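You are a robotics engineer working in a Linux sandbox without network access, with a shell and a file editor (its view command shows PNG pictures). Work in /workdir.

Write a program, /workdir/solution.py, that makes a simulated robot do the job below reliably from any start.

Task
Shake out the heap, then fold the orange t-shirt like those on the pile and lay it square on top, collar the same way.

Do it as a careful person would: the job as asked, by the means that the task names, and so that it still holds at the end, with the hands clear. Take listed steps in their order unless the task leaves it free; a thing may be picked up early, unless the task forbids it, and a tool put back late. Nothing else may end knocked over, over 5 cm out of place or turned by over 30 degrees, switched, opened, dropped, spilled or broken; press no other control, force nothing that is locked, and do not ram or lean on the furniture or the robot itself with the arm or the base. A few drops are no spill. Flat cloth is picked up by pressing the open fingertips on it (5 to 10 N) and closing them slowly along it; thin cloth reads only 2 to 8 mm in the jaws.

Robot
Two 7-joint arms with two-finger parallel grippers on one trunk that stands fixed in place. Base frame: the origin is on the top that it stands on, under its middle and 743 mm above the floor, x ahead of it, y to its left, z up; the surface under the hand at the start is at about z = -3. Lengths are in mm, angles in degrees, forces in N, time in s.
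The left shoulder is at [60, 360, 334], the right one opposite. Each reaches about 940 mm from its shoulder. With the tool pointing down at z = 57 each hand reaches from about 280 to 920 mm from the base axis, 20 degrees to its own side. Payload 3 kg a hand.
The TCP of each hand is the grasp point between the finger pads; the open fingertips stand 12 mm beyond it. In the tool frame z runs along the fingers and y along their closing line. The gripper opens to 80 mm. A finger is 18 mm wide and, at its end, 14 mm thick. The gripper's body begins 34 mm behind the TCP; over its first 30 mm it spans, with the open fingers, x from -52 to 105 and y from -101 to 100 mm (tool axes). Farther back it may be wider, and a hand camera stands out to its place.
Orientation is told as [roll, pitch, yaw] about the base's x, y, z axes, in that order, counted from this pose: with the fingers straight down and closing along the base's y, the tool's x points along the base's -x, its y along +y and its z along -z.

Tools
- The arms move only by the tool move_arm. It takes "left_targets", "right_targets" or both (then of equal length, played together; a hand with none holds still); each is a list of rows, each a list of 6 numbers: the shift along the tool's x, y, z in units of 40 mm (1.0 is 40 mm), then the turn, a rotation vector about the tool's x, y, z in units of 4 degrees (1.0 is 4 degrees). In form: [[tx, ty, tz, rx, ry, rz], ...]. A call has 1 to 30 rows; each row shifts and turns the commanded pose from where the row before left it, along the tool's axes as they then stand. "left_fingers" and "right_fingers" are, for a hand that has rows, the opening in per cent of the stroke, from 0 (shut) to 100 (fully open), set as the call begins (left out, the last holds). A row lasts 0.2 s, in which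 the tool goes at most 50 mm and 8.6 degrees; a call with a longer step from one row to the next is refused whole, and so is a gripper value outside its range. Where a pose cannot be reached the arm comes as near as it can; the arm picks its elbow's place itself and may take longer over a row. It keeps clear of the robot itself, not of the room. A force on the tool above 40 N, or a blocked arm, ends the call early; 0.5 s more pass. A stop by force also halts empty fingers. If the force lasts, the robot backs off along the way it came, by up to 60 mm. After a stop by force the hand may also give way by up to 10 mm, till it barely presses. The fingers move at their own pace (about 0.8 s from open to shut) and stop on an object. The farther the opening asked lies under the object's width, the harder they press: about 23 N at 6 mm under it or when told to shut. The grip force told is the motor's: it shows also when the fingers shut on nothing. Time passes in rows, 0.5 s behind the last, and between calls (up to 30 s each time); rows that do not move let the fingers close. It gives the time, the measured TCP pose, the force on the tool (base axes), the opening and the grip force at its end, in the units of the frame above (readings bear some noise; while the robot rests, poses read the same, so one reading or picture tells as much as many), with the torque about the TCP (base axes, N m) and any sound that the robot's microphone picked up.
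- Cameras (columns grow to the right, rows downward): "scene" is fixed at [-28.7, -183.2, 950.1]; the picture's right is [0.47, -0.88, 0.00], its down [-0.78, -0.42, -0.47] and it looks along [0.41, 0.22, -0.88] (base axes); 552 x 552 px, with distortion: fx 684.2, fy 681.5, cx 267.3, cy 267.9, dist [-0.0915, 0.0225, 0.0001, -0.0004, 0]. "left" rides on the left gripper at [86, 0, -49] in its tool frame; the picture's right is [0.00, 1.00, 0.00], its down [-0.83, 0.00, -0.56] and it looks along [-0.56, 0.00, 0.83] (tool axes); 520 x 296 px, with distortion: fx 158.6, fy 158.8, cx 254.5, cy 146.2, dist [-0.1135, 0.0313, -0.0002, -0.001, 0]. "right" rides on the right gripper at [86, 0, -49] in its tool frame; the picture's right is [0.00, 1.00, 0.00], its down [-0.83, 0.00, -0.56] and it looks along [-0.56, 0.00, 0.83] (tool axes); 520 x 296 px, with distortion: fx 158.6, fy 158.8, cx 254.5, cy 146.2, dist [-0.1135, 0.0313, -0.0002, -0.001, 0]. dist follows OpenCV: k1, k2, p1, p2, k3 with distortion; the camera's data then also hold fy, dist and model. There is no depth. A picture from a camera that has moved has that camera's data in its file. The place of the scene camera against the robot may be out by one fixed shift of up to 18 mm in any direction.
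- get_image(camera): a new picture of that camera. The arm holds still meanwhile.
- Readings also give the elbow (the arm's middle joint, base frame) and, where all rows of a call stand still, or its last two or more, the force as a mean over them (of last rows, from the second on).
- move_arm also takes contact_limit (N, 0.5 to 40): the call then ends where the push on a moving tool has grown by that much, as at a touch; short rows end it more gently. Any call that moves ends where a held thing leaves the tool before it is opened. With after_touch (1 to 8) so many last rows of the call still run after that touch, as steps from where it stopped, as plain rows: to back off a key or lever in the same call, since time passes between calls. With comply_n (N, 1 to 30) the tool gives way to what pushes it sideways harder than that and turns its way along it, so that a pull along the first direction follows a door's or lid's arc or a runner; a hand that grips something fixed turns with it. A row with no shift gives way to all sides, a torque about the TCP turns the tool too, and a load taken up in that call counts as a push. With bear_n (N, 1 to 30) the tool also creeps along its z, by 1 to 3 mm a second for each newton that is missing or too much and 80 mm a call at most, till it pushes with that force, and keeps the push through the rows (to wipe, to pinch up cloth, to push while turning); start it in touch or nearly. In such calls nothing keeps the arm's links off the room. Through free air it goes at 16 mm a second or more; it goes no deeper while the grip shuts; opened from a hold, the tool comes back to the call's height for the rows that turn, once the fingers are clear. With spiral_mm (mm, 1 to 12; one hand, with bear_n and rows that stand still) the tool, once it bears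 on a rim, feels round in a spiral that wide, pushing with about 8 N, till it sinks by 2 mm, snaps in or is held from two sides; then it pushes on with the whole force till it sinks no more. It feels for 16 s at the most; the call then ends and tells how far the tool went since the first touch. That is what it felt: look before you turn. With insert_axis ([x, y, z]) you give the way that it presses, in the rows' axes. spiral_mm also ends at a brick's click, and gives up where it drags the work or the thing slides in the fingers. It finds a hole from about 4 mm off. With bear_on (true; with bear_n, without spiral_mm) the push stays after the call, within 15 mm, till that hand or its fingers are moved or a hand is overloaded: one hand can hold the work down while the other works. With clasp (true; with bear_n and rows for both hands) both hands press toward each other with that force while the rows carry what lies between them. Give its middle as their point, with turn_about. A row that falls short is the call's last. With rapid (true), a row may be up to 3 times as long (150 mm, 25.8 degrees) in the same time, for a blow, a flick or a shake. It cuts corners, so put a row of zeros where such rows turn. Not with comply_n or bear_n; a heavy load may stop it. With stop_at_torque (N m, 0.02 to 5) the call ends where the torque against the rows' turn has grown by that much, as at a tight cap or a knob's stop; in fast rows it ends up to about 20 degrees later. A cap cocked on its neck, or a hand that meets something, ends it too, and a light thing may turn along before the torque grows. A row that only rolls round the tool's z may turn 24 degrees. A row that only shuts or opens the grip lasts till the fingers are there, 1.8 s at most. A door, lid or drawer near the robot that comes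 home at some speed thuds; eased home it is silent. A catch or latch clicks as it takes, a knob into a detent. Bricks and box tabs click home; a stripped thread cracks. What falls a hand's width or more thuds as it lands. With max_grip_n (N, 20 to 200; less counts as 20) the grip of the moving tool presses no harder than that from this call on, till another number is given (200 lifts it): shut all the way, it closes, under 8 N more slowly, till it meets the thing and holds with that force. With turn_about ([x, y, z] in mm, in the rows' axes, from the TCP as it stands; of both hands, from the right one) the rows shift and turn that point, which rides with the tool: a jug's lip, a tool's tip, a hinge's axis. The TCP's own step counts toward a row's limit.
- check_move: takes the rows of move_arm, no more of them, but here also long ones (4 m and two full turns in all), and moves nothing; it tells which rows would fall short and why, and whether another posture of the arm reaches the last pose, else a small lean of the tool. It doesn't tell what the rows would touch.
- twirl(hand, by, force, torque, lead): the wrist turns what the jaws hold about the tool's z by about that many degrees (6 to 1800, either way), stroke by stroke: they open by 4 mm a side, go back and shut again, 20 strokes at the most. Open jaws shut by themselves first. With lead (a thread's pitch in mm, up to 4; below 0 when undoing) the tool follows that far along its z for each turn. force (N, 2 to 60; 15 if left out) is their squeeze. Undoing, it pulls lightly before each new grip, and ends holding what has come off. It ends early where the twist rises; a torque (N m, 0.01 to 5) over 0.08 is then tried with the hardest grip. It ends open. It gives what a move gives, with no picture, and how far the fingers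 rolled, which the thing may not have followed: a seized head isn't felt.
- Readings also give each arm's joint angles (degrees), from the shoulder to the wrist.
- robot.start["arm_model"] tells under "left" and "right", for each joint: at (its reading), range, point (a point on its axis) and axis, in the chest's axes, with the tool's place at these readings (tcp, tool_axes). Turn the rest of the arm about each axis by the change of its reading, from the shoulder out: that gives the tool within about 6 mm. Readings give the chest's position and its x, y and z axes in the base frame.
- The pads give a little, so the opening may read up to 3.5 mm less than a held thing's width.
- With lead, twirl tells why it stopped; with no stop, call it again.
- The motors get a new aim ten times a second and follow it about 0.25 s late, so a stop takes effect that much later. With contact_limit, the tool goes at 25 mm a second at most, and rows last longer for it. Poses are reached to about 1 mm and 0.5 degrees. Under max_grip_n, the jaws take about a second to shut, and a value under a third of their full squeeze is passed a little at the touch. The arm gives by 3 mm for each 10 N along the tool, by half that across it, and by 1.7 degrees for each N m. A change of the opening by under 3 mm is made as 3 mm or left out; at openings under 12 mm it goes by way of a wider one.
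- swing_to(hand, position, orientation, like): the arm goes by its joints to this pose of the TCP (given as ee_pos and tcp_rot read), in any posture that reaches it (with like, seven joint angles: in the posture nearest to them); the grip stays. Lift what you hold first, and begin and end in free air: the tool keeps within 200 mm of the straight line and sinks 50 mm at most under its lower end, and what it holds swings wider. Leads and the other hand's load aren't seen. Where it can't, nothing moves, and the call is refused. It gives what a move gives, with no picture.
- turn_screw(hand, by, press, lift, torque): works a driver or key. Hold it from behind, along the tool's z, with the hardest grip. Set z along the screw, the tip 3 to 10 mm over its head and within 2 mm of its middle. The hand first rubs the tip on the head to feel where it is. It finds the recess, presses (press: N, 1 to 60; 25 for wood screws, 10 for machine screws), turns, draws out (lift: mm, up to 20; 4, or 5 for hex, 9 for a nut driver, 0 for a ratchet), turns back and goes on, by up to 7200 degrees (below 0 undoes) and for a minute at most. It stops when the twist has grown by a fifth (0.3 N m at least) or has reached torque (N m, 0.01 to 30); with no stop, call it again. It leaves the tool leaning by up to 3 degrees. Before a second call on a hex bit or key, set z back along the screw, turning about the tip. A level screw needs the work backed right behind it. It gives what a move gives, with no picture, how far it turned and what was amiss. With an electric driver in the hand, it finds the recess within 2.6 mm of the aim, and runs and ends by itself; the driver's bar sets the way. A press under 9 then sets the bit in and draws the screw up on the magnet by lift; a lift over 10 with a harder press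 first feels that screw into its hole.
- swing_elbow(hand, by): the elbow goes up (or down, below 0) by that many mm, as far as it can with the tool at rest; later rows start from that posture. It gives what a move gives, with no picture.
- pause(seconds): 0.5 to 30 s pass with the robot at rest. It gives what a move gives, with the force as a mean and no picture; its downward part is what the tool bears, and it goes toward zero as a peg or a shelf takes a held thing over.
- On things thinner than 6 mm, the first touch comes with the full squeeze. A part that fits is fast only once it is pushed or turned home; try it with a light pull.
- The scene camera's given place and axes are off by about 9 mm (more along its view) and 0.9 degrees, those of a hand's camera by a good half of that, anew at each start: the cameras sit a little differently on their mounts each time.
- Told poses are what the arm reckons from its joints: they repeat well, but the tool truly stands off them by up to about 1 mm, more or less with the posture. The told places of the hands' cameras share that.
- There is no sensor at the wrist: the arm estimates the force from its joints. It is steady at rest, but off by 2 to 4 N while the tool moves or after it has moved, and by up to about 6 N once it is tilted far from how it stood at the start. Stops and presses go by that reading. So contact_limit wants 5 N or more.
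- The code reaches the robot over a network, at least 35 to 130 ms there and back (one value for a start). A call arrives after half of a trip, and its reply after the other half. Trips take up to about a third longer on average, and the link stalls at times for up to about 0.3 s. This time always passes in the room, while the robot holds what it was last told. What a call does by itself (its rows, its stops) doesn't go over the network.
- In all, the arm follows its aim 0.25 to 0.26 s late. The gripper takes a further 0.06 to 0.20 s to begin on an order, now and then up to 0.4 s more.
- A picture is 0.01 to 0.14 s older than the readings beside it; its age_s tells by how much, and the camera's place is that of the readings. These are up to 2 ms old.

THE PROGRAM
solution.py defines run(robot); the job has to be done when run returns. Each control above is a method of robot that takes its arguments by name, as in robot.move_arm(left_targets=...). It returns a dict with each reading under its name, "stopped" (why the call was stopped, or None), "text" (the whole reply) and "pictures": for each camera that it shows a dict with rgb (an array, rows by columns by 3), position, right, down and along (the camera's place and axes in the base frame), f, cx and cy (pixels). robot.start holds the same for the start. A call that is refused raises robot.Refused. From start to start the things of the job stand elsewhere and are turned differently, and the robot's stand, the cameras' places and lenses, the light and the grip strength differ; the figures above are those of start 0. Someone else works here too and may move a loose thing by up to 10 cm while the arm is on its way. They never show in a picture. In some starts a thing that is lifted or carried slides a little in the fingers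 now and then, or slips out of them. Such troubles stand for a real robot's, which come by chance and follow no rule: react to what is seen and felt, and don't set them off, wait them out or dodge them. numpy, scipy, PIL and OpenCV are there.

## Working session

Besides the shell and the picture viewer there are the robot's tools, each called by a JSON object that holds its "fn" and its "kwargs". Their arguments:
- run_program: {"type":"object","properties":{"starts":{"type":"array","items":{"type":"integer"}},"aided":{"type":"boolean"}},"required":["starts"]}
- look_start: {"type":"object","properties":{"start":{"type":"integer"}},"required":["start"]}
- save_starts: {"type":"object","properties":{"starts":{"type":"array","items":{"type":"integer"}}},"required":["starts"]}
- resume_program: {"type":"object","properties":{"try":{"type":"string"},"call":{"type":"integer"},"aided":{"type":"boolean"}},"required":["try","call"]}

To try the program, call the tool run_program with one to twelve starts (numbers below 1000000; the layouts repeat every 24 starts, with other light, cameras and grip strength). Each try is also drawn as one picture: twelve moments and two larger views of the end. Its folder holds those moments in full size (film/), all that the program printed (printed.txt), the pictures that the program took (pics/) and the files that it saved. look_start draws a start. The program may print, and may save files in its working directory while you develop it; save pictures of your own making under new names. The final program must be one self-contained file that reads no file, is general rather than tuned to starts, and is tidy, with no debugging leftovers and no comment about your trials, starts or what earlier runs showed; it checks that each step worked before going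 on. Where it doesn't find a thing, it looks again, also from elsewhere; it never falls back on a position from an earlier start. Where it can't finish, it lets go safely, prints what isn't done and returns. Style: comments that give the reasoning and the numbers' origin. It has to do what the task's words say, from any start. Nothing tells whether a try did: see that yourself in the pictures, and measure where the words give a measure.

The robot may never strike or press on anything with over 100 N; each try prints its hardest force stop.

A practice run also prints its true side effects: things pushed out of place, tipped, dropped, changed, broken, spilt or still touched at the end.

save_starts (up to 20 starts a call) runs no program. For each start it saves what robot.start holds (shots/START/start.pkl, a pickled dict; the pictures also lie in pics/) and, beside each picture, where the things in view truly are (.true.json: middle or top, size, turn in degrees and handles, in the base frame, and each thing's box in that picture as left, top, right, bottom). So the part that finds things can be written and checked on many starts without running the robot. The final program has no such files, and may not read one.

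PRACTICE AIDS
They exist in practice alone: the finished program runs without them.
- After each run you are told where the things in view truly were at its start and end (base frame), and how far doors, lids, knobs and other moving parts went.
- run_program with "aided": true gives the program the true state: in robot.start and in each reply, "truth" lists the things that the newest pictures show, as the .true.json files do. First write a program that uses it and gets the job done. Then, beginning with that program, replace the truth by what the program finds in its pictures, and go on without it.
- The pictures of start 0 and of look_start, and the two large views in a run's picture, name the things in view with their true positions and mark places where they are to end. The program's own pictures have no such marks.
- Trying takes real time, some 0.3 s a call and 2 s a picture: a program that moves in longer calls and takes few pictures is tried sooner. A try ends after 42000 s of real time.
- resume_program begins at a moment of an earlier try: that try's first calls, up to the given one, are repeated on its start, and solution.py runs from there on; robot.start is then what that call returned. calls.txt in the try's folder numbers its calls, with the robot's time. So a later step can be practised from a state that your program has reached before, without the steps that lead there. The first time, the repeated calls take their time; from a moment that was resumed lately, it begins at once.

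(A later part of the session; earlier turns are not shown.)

```bash
cd /workdir && grep -E "FOLD|SWING|swing|eased|READY|SLID|CHECK" runs/042_start162/log.txt | grep -B5 -A7 -m1 SWING | cut -c1-200; grep -c SWING runs/04*/log.txt | grep -v ":0" | tr '\n' ' '; echo; grep -E "FOLD|fold>pinch|pinch>stay|READY|LOOK" runs/042_start263/log.txt | tail -22 | sed 's/J\[[^]]*\]//g; s/{[^}]*}//' | cut -c1-200
```

```text
[2038s] swing left [529.2 240.6 430.    0.   20.    0. ] 356.0 [23.2, -1.0, -10.7, 102.7, 4.1, 97.8, 12.2] None
[2040s] FOLD [ 544.4 -106.6 -249.3] 30.820663452148438 arms@0=31 farl@6=36 jointL@6=36
[2040s] eased 0 [] ['left', 'right'] [0. 0. 0.] arms@0=31 farl@6=36 jointL@6=36
[2044s] swing left [ 460.3  341.6  124.1 -159.3  -13.     4.5] 362.8 [-6.6, 3.4, 7.0, 148.9, 13.4, 39.1, -169.8] None
[2045s] swing right [ 400. -480.  400.    0.    0.    0.] 365.2 [-18.6, -36.0, -0.7, 142.7, -0.4, 73.2, -19.0] None
[2045s] SWING right [305.2 293.6 124.1  20.7 -13.   -4.5] it found no way there; nothing moved
[2048s] swing right [  50. -150.  480.   87.    0.    0.] 369.2 [89.7, -63.4, 1.6, 145.0, 1.3, 98.5, 3.7] None
[2049s] SWING right [305.2 293.6 124.1  20.7 -13.   -4.5] it found no way there; nothing moved
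[2052s] swing left [539.8 425.1 429.7  21.9  19.9  -0.1] 374.4 [-9.2, -0.9, -0.5, 102.7, 4.4, 97.7, 12.1] None
[2054s] swing right [532.2 154.2 180.   -1.3 -13.   -4.5] 377.9 [60.6, 34.2, -12.7, 95.1, -8.0, 47.4, 57.4] None
[2055s] SWING left [529.2 240.6 429.7  -0.1  19.9  -0.1] it found no way there; nothing moved
[2055s] eased -3 [] ['left', 'right'] [5.  8.4 2.6] arms@0=40 farl@6=45 jointL@6=45
[2057s] swing right [ 400. -480.  400.    0.    0.    0.] 381.3 [-18.6, -36.2, -0.7, 142.8, -0.4, 73.2, -19.0] None
runs/041_start33/log.txt:3 runs/041_start46/log.txt:25 runs/041_start48/log.txt:3 runs/041_start55/log.txt:3 runs/041_start62/log.txt:27 runs/041_start63/log.txt:7 runs/041_start64/log.txt:1 runs/041_start77/log.txt:1 runs/041_start89/log.txt:1 runs/042_start145/log.txt:3 runs/042_start162/log.txt:24 runs/042_start192/log.txt:7 runs/042_start237/log.txt:6 runs/042_start269/log.txt:1 runs/042_start274/log.txt:12 
[2029s] READY 16 ['left', 'right'] mastL@0=32 jointL@0=45 piler@0=46
[2141s] LOOK 11 ([[630.0, -131.0, 13.0], [623.0, -159.0, 13.0], [334.0, 78.0, 16.0], [269.0, -56.0, 16.0]], [217.0, 76.0, 1.0], 0.49, 24.0)
[2141s] FOLD [ 620.2 -134.   154. ] 22.94387657027403 farl@6=23 jointL@6=23 jointR@1=24
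[2147s] READY 23 ['left', 'right'] farl@6=23 jointL@6=23 jointR@1=24
[2204s] t=374.3 fold>pinch 2 0   l:[248.9, 133.5, 20.5, -116.2, 20.1, -4.4] F[0.0, 0.4, 0.8] w16.4  r:[186.0, -9.3, 16.1, 64.1, -11.9, -4.5] F[0.0, 0.3, 1.0] w15.8 
[2213s] t=375.1 pinch>stay 1 None   l:[249.2, 132.9, 20.0, -116.2, 20.0, -4.4] F[1.4, -0.2, 0.6] w0.0  r:[186.2, -8.8, 15.8, 64.1, -11.9, -4.6] F[0.2, -0.1, 2.4] w1.6 
[2243s] LOOK 12 ([[630.0, -131.0, 13.0], [622.0, -159.0, 13.0], [337.0, 77.0, 16.0], [272.0, -57.0, 16.0]], [220.0, 75.0, 1.0], 0.49, 24.0)
[2243s] FOLD [ 624.4 -136.   153.7] 15.55880222638163 jointL@0=16 farl@6=20 jointR@0=24
[2249s] READY 16 ['left', 'right'] jointL@0=16 farl@6=20 jointR@0=24
[2299s] t=401.4 fold>pinch 2 0   l:[255.9, 128.2, 19.3, -116.2, 12.6, -4.2] F[-0.8, 0.3, 1.2] w29.3  r:[202.1, -13.9, 16.1, 64.0, -11.4, -1.6] F[0.0, 0.7, 4.5] w30.0 
[2309s] t=402.2 pinch>stay 1 None   l:[255.8, 128.2, 19.5, -116.2, 12.6, -4.2] F[-1.1, 0.7, 1.6] w13.4  r:[202.5, -13.7, 16.2, 64.0, -11.4, -1.7] F[0.8, -0.2, 4.3] w14.9 
[2319s] t=403.0 pinch>stay 1 None   l:[255.8, 128.2, 19.6, -116.1, 12.6, -4.1] F[-1.3, 0.7, 1.5] w0.0  r:[202.1, -14.0, 16.2, 63.9, -11.3, -1.3] F[1.0, 0.5, 3.6] w3.4 
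[2330s] t=403.8 pinch>stay 1 None   l:[255.8, 128.2, 19.6, -116.1, 12.6, -4.1] F[-1.2, 0.8, 1.5] w0.0  r:[202.1, -14.0, 16.2, 63.9, -11.3, -1.3] F[0.9, 0.5, 3.7] w3.4 
[2370s] LOOK 13 ([[630.0, -131.0, 13.0], [622.0, -159.0, 13.0], [338.0, 76.0, 17.0], [274.0, -59.0, 16.0]], [220.0, 72.0, 1.0], 0.48, 24.0)
[2370s] FOLD [ 626.2 -135.6  154.2] 14.853983144038835 jointL@0=15 farl@6=20 jointR@0=24
[2376s] READY 15 ['left', 'right'] jointL@0=15 farl@6=20 jointR@0=24
[2421s] t=429.2 fold>pinch 3 0   l:[263.8, 126.4, 20.4, -115.7, 9.6, -4.7] F[2.1, 1.3, 1.4] w32.0  r:[209.5, -19.9, 15.7, 64.2, -10.4, -1.0] F[1.3, 0.3, 3.8] w32.2 
[2431s] t=430.1 pinch>stay 1 None   l:[263.8, 126.3, 20.5, -115.7, 9.6, -4.7] F[2.1, 1.3, 1.5] w16.0  r:[209.9, -19.8, 15.8, 64.0, -10.4, -1.1] F[1.8, 0.1, 3.3] w16.9 
[2440s] t=430.9 pinch>stay 1 None   l:[263.8, 126.3, 20.5, -115.7, 9.6, -4.6] F[1.8, 1.3, 1.4] w0.2  r:[209.5, -19.7, 15.7, 63.9, -10.4, -0.9] F[1.1, -0.4, 3.6] w3.0 
[2475s] LOOK 14 ([[630.0, -131.0, 13.0], [623.0, -159.0, 13.0], [339.0, 75.0, 17.0], [277.0, -60.0, 16.0]], [222.0, 69.0, 1.0], 0.48, 24.0)
[2475s] FOLD [ 628.9 -136.2  154.3] 16.018662526579675 jointL@0=16 farl@6=19 jointR@0=24
[2484s] READY 25 ['left', 'right'] jointL@6=69 piler@0=88 nearl@6=90
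```

```bash
cd /workdir && grep -E "pinch>press|press>touch" runs/042_start263/log.txt | tail -11 | head -9 | sed 's/{[^}]*}//; s/the force on the tool changed by as much as was asked//' | cut -c1-290; cat > dev/t36.py <<'EOF'
import re,glob,numpy as np
R=[]
for f in glob.glob('runs/04[12]*/log.txt'):
    for l in open(f):
        if 'press>touch' in l and (m:=re.search(r'row (\d+) \((\w)',l)):
            p=re.search(m[2]+r':(\[[^]]*\]) F(\[[^]]*\]) w\S+ J\[([^]]*)\]',l); R.append([int(m[1]),*eval(p[1])[2:],*eval(p[2]),int(p[3].split()[3])])
R=np.array(R); np.set_printoptions(suppress=True,precision=1,linewidth=150); print(len(R),np.percentile(R[:,7],[1,5,10,25,50,75,95])); print(R[R[:,7]<2.2])
EOF
python3 dev/t36.py
```

```text
[2159s] t=370.0 pinch>press 7 40   l:[239.3, 138.3, 22.7, -116.1, 20.1, -4.5] F[-0.1, -1.6, 1.1] w40.0 J[ 38  13  11 161] r:[176.9, -4.4, 22.5, 64.0, -11.4, -4.6] F[-0.6, 0.0, 0.9] w43.8 J[ 54  21   5 148]
[2174s] t=371.4 press>touch 17 None  stopped in row 4 (left hand): ; the c l:[239.7, 138.2, 20.0, -116.1, 20.1, -4.4] F[2.1, 0.5, 2.6] w40.0 J[ 38  14  11 160] r:[176.8, -4.4, 19.1, 64.0, -11.4, -4.6] F[0.4, -0.3, 0.7] w39.8 J[ 54  22   6 147]
[2188s] t=372.8 press>touch 14 None  stopped in row 4 (right hand): ; the  r:[176.2, -4.9, 15.8, 64.0, -11.4, -4.6] F[0.6, -0.1, 1.6] w39.8 J[ 54  23   6 147]
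[2254s] t=397.3 pinch>press 7 46   l:[245.0, 133.7, 22.8, -116.2, 12.6, -4.6] F[2.2, 0.3, 2.7] w48.0 J[ 46  13   0 163] r:[191.9, -8.3, 23.1, 63.7, -11.5, -1.5] F[-0.9, -0.5, 1.6] w46.1 J[ 60  23  -3 144]
[2273s] t=399.1 press>touch 17 None  stopped in row 6 (left hand): ; the c l:[245.4, 133.1, 19.2, -116.1, 12.6, -4.2] F[1.5, 0.2, 3.5] w45.0 J[ 46  14   0 163] r:[192.0, -8.4, 17.0, 63.8, -11.5, -1.6] F[0.5, -0.7, 2.3] w46.1 J[ 50  24   5 145]
[2288s] t=400.4 press>touch 13 None  stopped in row 3 (right hand): ; the  r:[191.9, -8.3, 16.2, 63.8, -11.5, -1.7] F[0.0, 0.4, 3.1] w46.1 J[ 50  24   6 145]
[2381s] t=425.1 pinch>press 7 52   l:[252.0, 131.9, 22.2, -115.7, 9.7, -4.7] F[-0.9, 0.2, 0.5] w52.1 J[ 41  13   3 163] r:[197.5, -14.5, 22.6, 64.1, -10.7, -0.7] F[0.2, -0.8, 1.5] w52.4 J[ 92  25 -32 157]
[2395s] t=426.6 press>touch 17 None  stopped in row 4 (left hand): ; the c l:[251.9, 131.8, 20.1, -115.7, 9.6, -4.6] F[2.3, -0.7, 2.7] w52.0 J[ 44  14   0 163] r:[197.8, -14.7, 18.3, 64.1, -10.7, -0.8] F[0.6, -0.7, 0.1] w52.4 J[ 93  26 -33 157]
[2408s] t=428.0 press>touch 14 None  stopped in row 4 (right hand): ; the  r:[198.0, -13.7, 15.6, 64.1, -10.4, -1.1] F[-0.3, 0.3, 3.1] w52.4 J[ 92  27 -32 157]
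506 [-1.  -0.2  0.3  1.3  2.2  3.1  4.2]
[[  13.    10.5  114.4 ...   -1.6    1.6   73. ]
 [   3.     8.   -66.2 ...    0.3    0.7  150. ]
 [  17.    12.   -60.6 ...    0.2    0.9  157. ]
 ...
 [   4.    12.5   15.6 ...    1.2   -0.6   97. ]
 [  16.    14.2  -16.2 ...    0.7   -1.2  147. ]
 [  15.    60.7 -147.4 ...   -0.6    1.2   52. ]]
```

```bash
cd /workdir && cat dev/ed.py && python3 - <<'EOF'
import sys; sys.path.insert(0,'dev')
from ed import *
sub(V,'''        self.layers = {
            "green": green, "redness": redness, "hue": hue, "trust": trust,''','''        # The grain is the fine pattern of cloth and wood, equally strong all over the picture.
        grain = np.log(smoothed(picture)[..., 1] + 20)
        grain -= cv2.GaussianBlur(grain, (0, 0), 3)
        grain = np.where(camera.blind, np.nan, grain / np.sqrt(cv2.GaussianBlur(grain ** 2, (0, 0), 3) + 1e-5))
        self.layers = {
            "green": green, "redness": redness, "hue": hue, "trust": trust, "grain": grain,''')
sub(V,'''        """A layer's values at these places on a level plane; NaN where they aren't seen."""''','''        """A layer's values at these places and heights; NaN where they aren't seen."""''')
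sub(V,'''(z - self.position[2]) * self.axes[:, 2]''','''np.multiply.outer(z - self.position[2], self.axes[:, 2])''')
open('src/37_relief.py','w').write('''
# ---------------------------------------------------------------- the folded shirt by its height

SCAN_STEP = 85                    # between the places of neighbouring views


def relief(views, xy, table_z):
    """The heights at which neighbouring views agree on the grain; NaN where they don't."""
    pairs = [(a, b) for a, b in itertools.combinations(range(len(views)), 2)
             if norm(views[a].position - views[b].position) < 1.2 * SCAN_STEP]
    levels, agreement = np.arange(-14, 120, 2), []
    for z in levels:
        grains = [np.nan_to_num(view.on_plane("grain", xy, table_z + z)) for view in views]
        alike = np.sort([cv2.GaussianBlur(grains[a] * grains[b], (0, 0), 2.2) for a, b in pairs], axis=0)
        agreement.append(alike[-4:].mean(0))      # the other pairs may not see the place
    return np.where(np.max(agreement, 0) > AGREE, levels[np.argmax(agreement, 0)], np.nan)
AGREE = 0.5

''')
EOF
bash dev/build.sh dev/hook.py dev/h2.py; cat > dev/t37.py <<'EOF'
import sys,time; sys.path.insert(0,'/workdir/dev')
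from show import *
import sol; sol.SCAN_STEP=60; sol.AGREE=float(os.environ.get('A',.5))
ims=[];names=[]
for a in sys.argv[1:]:
    s,k=a.split(':')
    d=loadlook(f'runs/042_start{s}/look{int(k):02d}.pkl'); V=d['V'][1:]
    g=Grid((30,0),210,2.2); P=d['pile']; xy=P.to_base(g.xy); t=time.time()
    h=relief(V,xy,d['z']); print(time.time()-t)
    hm=cv2.applyColorMap(np.uint8(np.clip(np.nan_to_num(h)/100,0,1)*255),cv2.COLORMAP_TURBO); hm[np.isnan(h)]=0
    ims.append(hm[::-1,::-1]); names.append(a)
tile(ims,6,'view/a.jpg',names)
EOF
python3 dev/t37.py 170:19 269:15 211:14 237:17 274:14 192:28 231:28 231:29 269:16 269:17 237:19 170:21 | tail -1
```

```text
def sub(f,a,b):
    s=open(f).read(); assert a in s,(f,a); open(f,'w').write(s.replace(a,b))
def between(f,a,b,new):
    s=open(f).read(); i=s.index(a); j=s.index(b,i) if b else len(s); open(f,'w').write(s[:i]+new+s[j:])
B,A,V,S,P,J=['/workdir/src/'+n+'.py' for n in ('10_base','20_arms','30_vision','35_shirt','40_plan','50_job')]
1.0801513195037842
```

View /workdir/view/a.jpg

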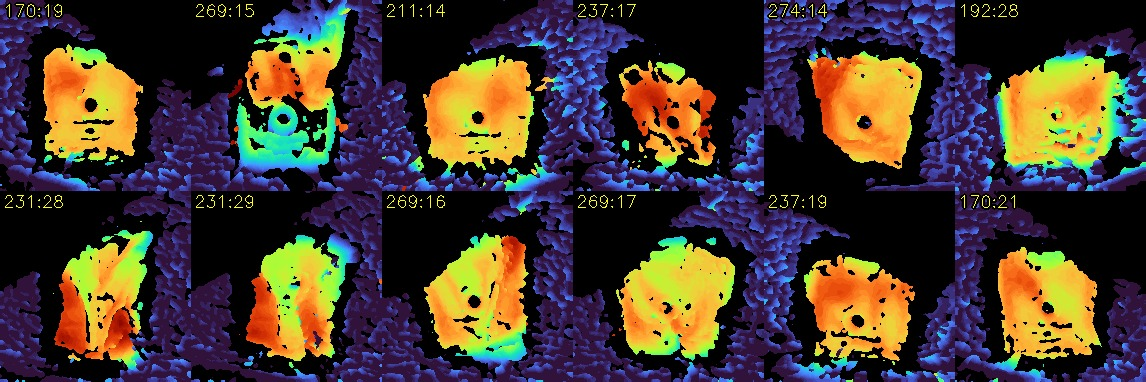

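```bash
cd /workdir && cat > src/37_relief.py <<'EOF'
# ---------------------------------------------------------------- the folded shirt by its height

def relief(views, xy, table_z):
    """The heights at which the views agree on the grain; where they don't, that of the nearest such place."""
    # Views from far aside count less: for them an edge may hide the place.
    weights = np.float32([np.exp(-norm(xy - view.position[:2]) / FALL) for view in views])
    levels, agreement = table_z + np.arange(-14, 120, 2), []
    for z in levels:
        grains = np.array([view.on_plane("grain", xy, z) for view in views])
        shares = weights * np.isfinite(grains)
        shares, grains = shares / (shares.sum(0) + 1e-9), np.nan_to_num(grains)
        alike = (shares * grains).sum(0) ** 2 - ((shares * grains) ** 2).sum(0)
        at_best = (shares * (1 - shares) * grains ** 2).sum(0)
        agreement.append(cv2.GaussianBlur(alike, (0, 0), 2) / (cv2.GaussianBlur(at_best, (0, 0), 2) + 0.03))
    heights = levels[np.argmax(agreement, 0)]
    sure = opened((np.max(agreement, 0) > AGREE) & (ndimage.morphological_gradient(heights, 3) < 11), 5)
    return heights[tuple(ndimage.distance_transform_edt(~sure, return_indices=True)[1])]
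AGREE = 0.35
FALL = 70


def find_packet(views, table, table_z, pile, spot):
    """The folded shirt about a spot: cloth that stands out from the table or the pile under it."""
    grid = Grid(spot, 260, 2.5)
    on_table, on_pile = (depth_in_box(frame.to_local(grid.xy), size) for frame, size in ((table, TABLE_SIZE), (pile, PILE_SIZE)))
    for view in views:
        view.learn_wood(grid.xy, table_z, (on_table > 20) & (grid.depth_in(opened(view.on_plane("orange", grid.xy, table_z) > 0.35, 5)) < -15))
    z = relief(views, grid.xy, table_z)
    orange = fused(views, grid.xy, z)
    bare = (abs(orange) < 0.3) & (on_table > 20) & (on_pile < -30) & (z < table_z + 16)
    height = z - (np.median(z[bare]) if bare.any() else table_z)
    cloth = ndimage.binary_fill_holes(~opened(~(orange > 0.45), 7))
    mask = ndimage.binary_fill_holes(largest_part(opened(cloth & ((height > PILE_HEIGHT + 6) | (on_pile < -10)), 7)))
    DBG.update(height=height, bias=np.median(z[bare]) - table_z, cloth=cloth)
    return Cloth(grid, mask, orange, on_table) if mask.sum() * grid.cell ** 2 > 100 * 100 else None
DBG = {}


EOF
bash dev/build.sh dev/hook.py dev/h2.py; cat > dev/t37.py <<'EOF'
import sys,time; sys.path.insert(0,'/workdir/dev')
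from show import *
import sol; sol.AGREE=float(os.environ.get('A',.35)); sol.FALL=float(os.environ.get('F',70))
ims=[];names=[]; size=int(os.environ.get('S',200))
for a in sys.argv[2:]:
    s,k=a.split(':')
    d=loadlook(f'runs/{sys.argv[1]}_start{s}/look{int(k):02d}.pkl'); V=d['V']; P=d['pile']; t=d['truth']['shirt']; q=np.array(t['corners'])[:,:2]
    c=find_packet(V,d['table'],d['z'],P,q.mean(0)); print(a,round(DBG['bias']),end=' | ')
    g=Grid(P.to_local(q.mean(0))*(.6 if norm(q.mean(0)-P.origin)<250 else 1),190,380/size); xy=P.to_base(g.xy); h=c.grid.sample(DBG['height'],xy)
    hm=cv2.applyColorMap(np.uint8(np.clip(h/100,0,1)*255),cv2.COLORMAP_TURBO); hm[c.grid.sample(DBG['cloth']*1.,xy)<.5]//=4
    px=lambda p:np.int32(g.index(P.to_local(p))[:,::-1]*16)
    cv2.polylines(hm,[px(P.to_base(box(-122,122,-107,107)))],True,(90,90,90),1,cv2.LINE_AA,4)
    cv2.polylines(hm,[px(c.edge)],True,(255,255,255),1,cv2.LINE_AA,4)
    for p in px(q): cv2.circle(hm,tuple((p//16).tolist()),2,(255,0,255),-1)
    ims.append(hm[::-1,::-1]); names.append(a)
tile(ims,6,'view/a.jpg',names)
EOF
python3 dev/t37.py 042 170:19 269:15 211:14 237:17 274:14 192:28 231:28 231:29 269:16 269:17 237:19 170:21
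```

```text
170:19 0 | 269:15 0 | 211:14 0 | 237:17 2 | 274:14 4 | 192:28 -2 | 231:28 0 | 231:29 0 | 269:16 0 | 269:17 0 | 237:19 2 | 170:21 0 | 
```

View /workdir/view/a.jpg

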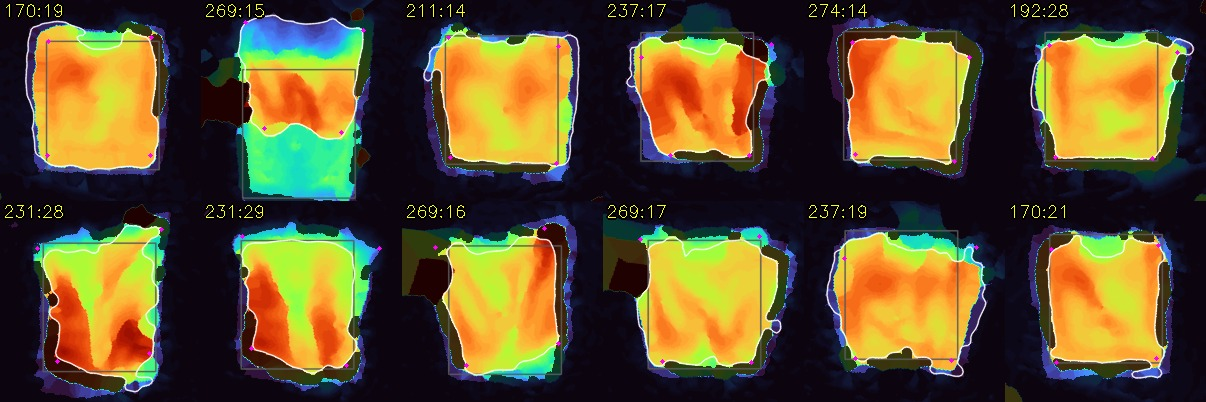

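```bash
cd /workdir && python3 - <<'EOF'
import sys; sys.path.insert(0,'dev')
from ed import *
R='src/37_relief.py'
sub(R,'''    cloth = ndimage.binary_fill_holes(~opened(~(orange > 0.45), 7))
''','''    # A place is bare if any one view shows wood there.
    wood = np.any([opened(abs(view.on_plane("orange", grid.xy, z - 5) + 0.2) < 0.6, 3) for view in views], 0)
    cloth = ndimage.binary_fill_holes(~opened(~(orange > 0.45), 7) & ~wood)
''')
EOF
bash dev/build.sh dev/hook.py dev/h2.py;python3 dev/t37.py 042 170:19 269:15 211:14 237:17 274:14 192:28 231:28 231:29 269:16 269:17 237:19 170:21 170:16 211:12 231:24 274:12 269:12 237:15
```

```text
170:19 0 | 269:15 0 | 211:14 0 | 237:17 2 | 274:14 4 | 192:28 -2 | 231:28 0 | 231:29 0 | 269:16 0 | 269:17 0 | 237:19 2 | 170:21 0 | 170:16 2 | 211:12 0 | 231:24 -2 | 274:12 2 | 269:12 6 | 237:15 2 | 
```

View /workdir/view/a.jpg

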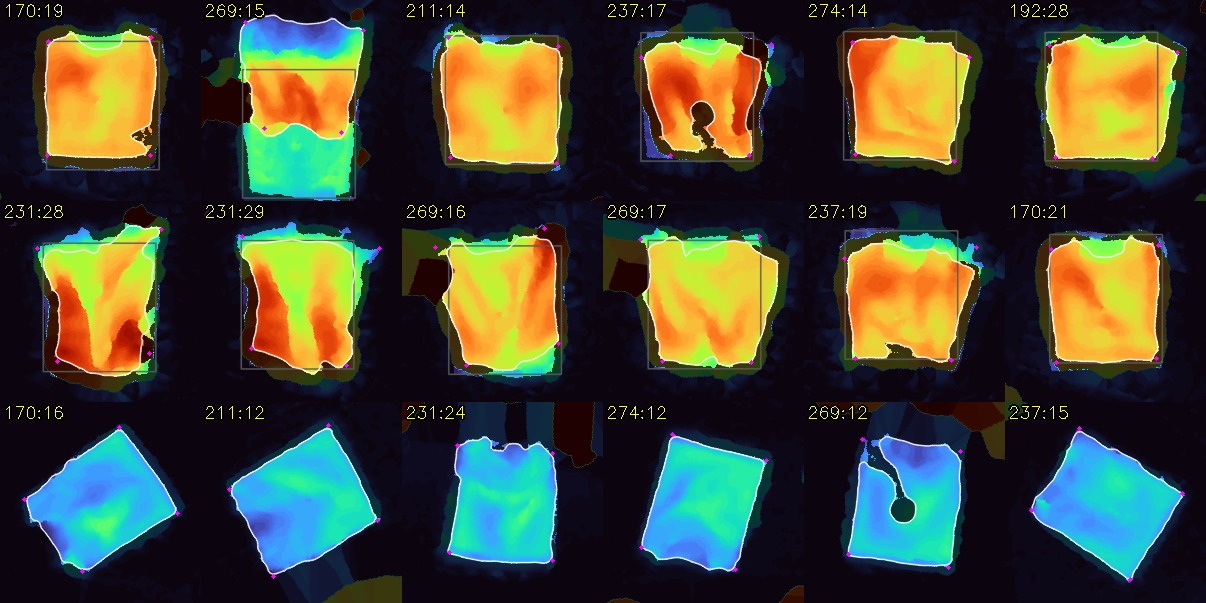

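```bash
cd /workdir && cat > dev/t38.py <<'EOF'
import sys,re; sys.path.insert(0,'/workdir/dev')
from show import *
ims=[];names=[]
for dd in sorted(glob.glob(f'runs/{sys.argv[1]}_*')):
    T=open(dd+'/log.txt').read(); at=[m.start() for m in re.finditer('fold>release',T)]
    if len(at)<2: continue
    k=int(re.search(r'LOOK (\d+)',T[at[1]:])[1]); d=loadlook(f'{dd}/look{k:02d}.pkl'); c=find_cloth(d['V'],d['table'],d['z'],d['pile']); t=d['truth']['shirt']
    n=np.array(t['neck'][:2]); f=STRIP.fit(c,Frame(c.middle,angle_of(n-c.middle)).moved((-230,0)))
    print(dd[-3:],re.search('VARIANT (.*)',T)[1],[(int(c.edge_from(f,(x,0),(0,1))[1]),-int(c.edge_from(f,(x,0),(0,-1))[1])) for x in (25,120,230,340,425)],np.int32(f.to_local(n)),np.int32(f.to_local(np.array(t['own_corners'])[:,:2])).tolist())
    g=Grid((230,0),260,2.2); g.xy=f.to_base(g.xy); ims.append(topdown(d,g)[::-1,::-1][:,50:-50]); names.append(dd[-3:])
tile(ims,10,'view/a.jpg',names)
EOF
python3 dev/t38.py 042
```

```text
162 8 4 [(79, 98), (89, 97), (95, 99), (98, 100), (101, 99)] [467   8] [[0, -16], [0, 6], [367, -67], [366, 38]]
170 11 4 [(99, 83), (100, 101), (95, 97), (98, 96), (98, 98)] [466   6] [[19, -6], [8, 47], [369, -35], [374, 57]]
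179 11 4 [(99, 60), (99, 75), (95, 92), (96, 98), (95, 97)] [462   3] [[5, 13], [7, 41], [354, -70], [362, 51]]
192 14 4 [(96, 97), (97, 98), (97, 97), (97, 93), (96, 99)] [466  -2] [[12, -21], [8, 27], [372, -63], [380, 35]]
211 14 4 [(93, 103), (100, 102), (104, 101), (100, 100), (95, 102)] [460  -3] [[1, -31], [18, 8], [359, -54], [350, 25]]
231 8 10 [(80, 100), (93, 94), (101, 95), (96, 96), (90, 95)] [461   1] [[-2, -14], [14, 18], [362, -72], [354, 65]]
237 8 10 [(88, 95), (95, 98), (97, 96), (98, 98), (98, 97)] [467  -2] [[4, -9], [0, 24], [371, -64], [362, 42]]
263 11 10 [(93, 97), (96, 97), (98, 97), (101, 97), (96, 97)] [453 -11] [[-7, -4], [-12, 24], [347, -62], [350, 86]]
269 14 10 [(91, 96), (96, 96), (97, 97), (97, 100), (95, 95)] [461   4] [[-5, -16], [-6, 45], [354, -63], [354, 36]]
274 14 10 [(85, 94), (88, 97), (94, 98), (98, 94), (96, 95)] [460   3] [[-4, -4], [-4, 36], [345, -15], [367, 64]]
```

View /workdir/view/a.jpg

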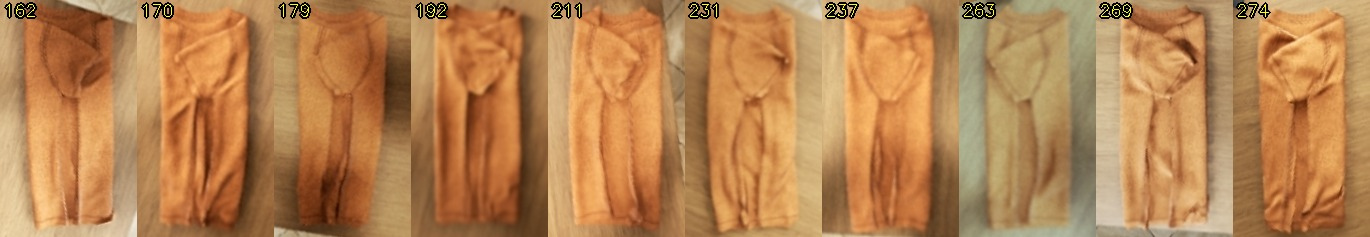

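```bash
cd /workdir && ls runs/042_start192/pics | tail -4; ls runs/042_start192/film | tr '\n' ' '; cat > dev/t39.py <<'EOF'
import sys,re,glob,cv2; sys.path.insert(0,'/workdir/dev')
from tile import tile
ims=[];names=[]
for s in sys.argv[2:]:
    dd=f'runs/{sys.argv[1]}_start{s}'; T=open(dd+'/log.txt').read(); t0=float(re.search(r't=(\S+) carry>bear',T)[1])
    n=0
    for l in open(dd+'/calls.txt'):
        if 'get_image' in l:
            n+=1
            if float(re.findall(r'[\d.]+',l)[1] if 't=' not in l else re.search(r't=([\d.]+)',l)[1])>=t0: break
    print(l.strip()[:80])
    for f in sorted(glob.glob(dd+'/pics/*.png')):
        if int(f.split('/')[-1][:3]) in (n,n+1): ims.append(cv2.resize(cv2.imread(f)[60:260,150:360],None,fx=1.1,fy=1.1)); names.append(s+f.split('/')[-1][3:5])
tile(ims,6,'view/a.jpg',names)
EOF
python3 dev/t39.py 042 170 211 192 237 274 269
```

```text
529_left.json
529_left.png
531_left.json
531_left.png
00_0s.png 01_38s.png 02_74s.png 03_110s.png 04_176s.png 05_225s.png 06_316s.png 07_394s.png 08_547s.png 09_750s.png 10_835s.png 11_934s.png 300 547.0 s get_image
228 417.4 s get_image
444 894.5 s get_image
324 637.0 s get_image
246 475.3 s get_image
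309 669.3 s get_image
```

View /workdir/view/a.jpg

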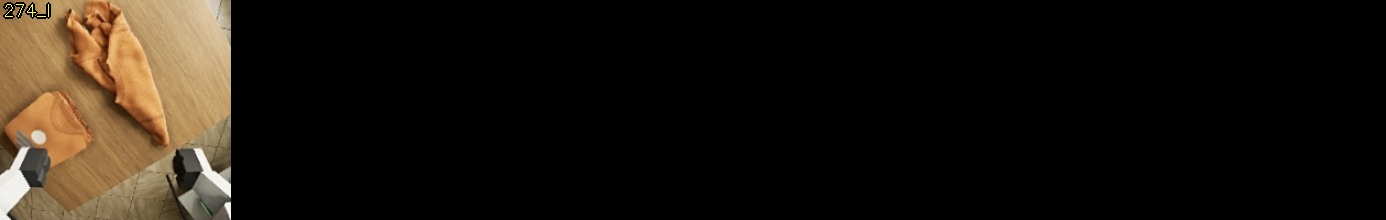

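```bash
cd /workdir && sed -i 's/    print(l.strip()\[:80\])/    n=int(l.split()[0])/' dev/t39.py && python3 dev/t39.py 042 170 211 192 237 274 269; cat runs/042_start192/pics/444*.json | head -c 600; ls runs/042_start192/pics | wc -l
```

```text
{"position": [601.1, -165.9, 233.3], "right": [-0.868, 0.4966, 0.002], "down": [0.4756, 0.8303, 0.2906], "along": [0.1425, 0.2532, -0.9569], "f": 158.6, "cx": 254.5, "cy": 146.2, "fy": 158.8, "dist": [-0.1135, 0.0313, -0.0002, -0.001, 0], "model": "radial", "age_s": 0.016}188
```

View /workdir/view/a.jpg

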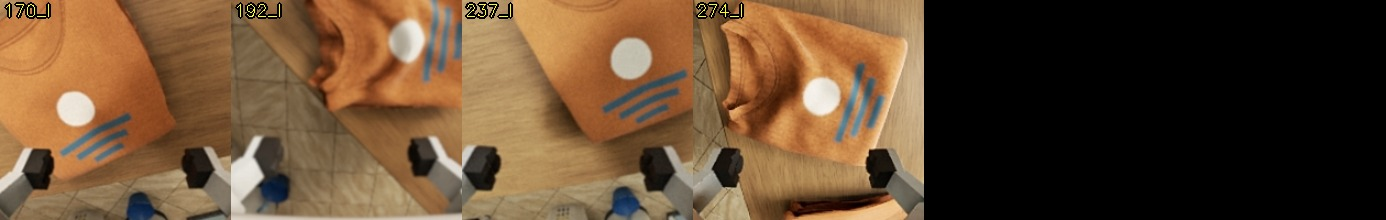

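```bash
cd /workdir && cat > dev/t39.py <<'EOF'
import sys,re,glob,cv2,json,numpy as np; sys.path.insert(0,'/workdir/dev')
from tile import tile
ims=[];names=[]
for s in sys.argv[2:]:
    dd=f'runs/{sys.argv[1]}_start{s}'; T=open(dd+'/log.txt').read(); l=re.search(r'carry>bear(.*)\n\S+ pile',T)[1]
    for h in ('left','right'):
        p=eval(re.search(h[0]+r':(\[[^]]*\])',l)[1])[:3]
        def off(f):
            j=json.load(open(f)); return np.linalg.norm(np.array(j['position'])+88.8*np.array(j['along'])+43.9*np.array(j['down'])-p)
        f=min(glob.glob(dd+f'/pics/*{h}.json'),key=off); ims.append(cv2.imread(f[:-4]+'png')[50:250,155:355]); names.append(s+h[0])
tile(ims,6,'view/a.jpg',names)
EOF
python3 dev/t39.py 042 170 211 192 237 274 269
```

```text
(no output)
```

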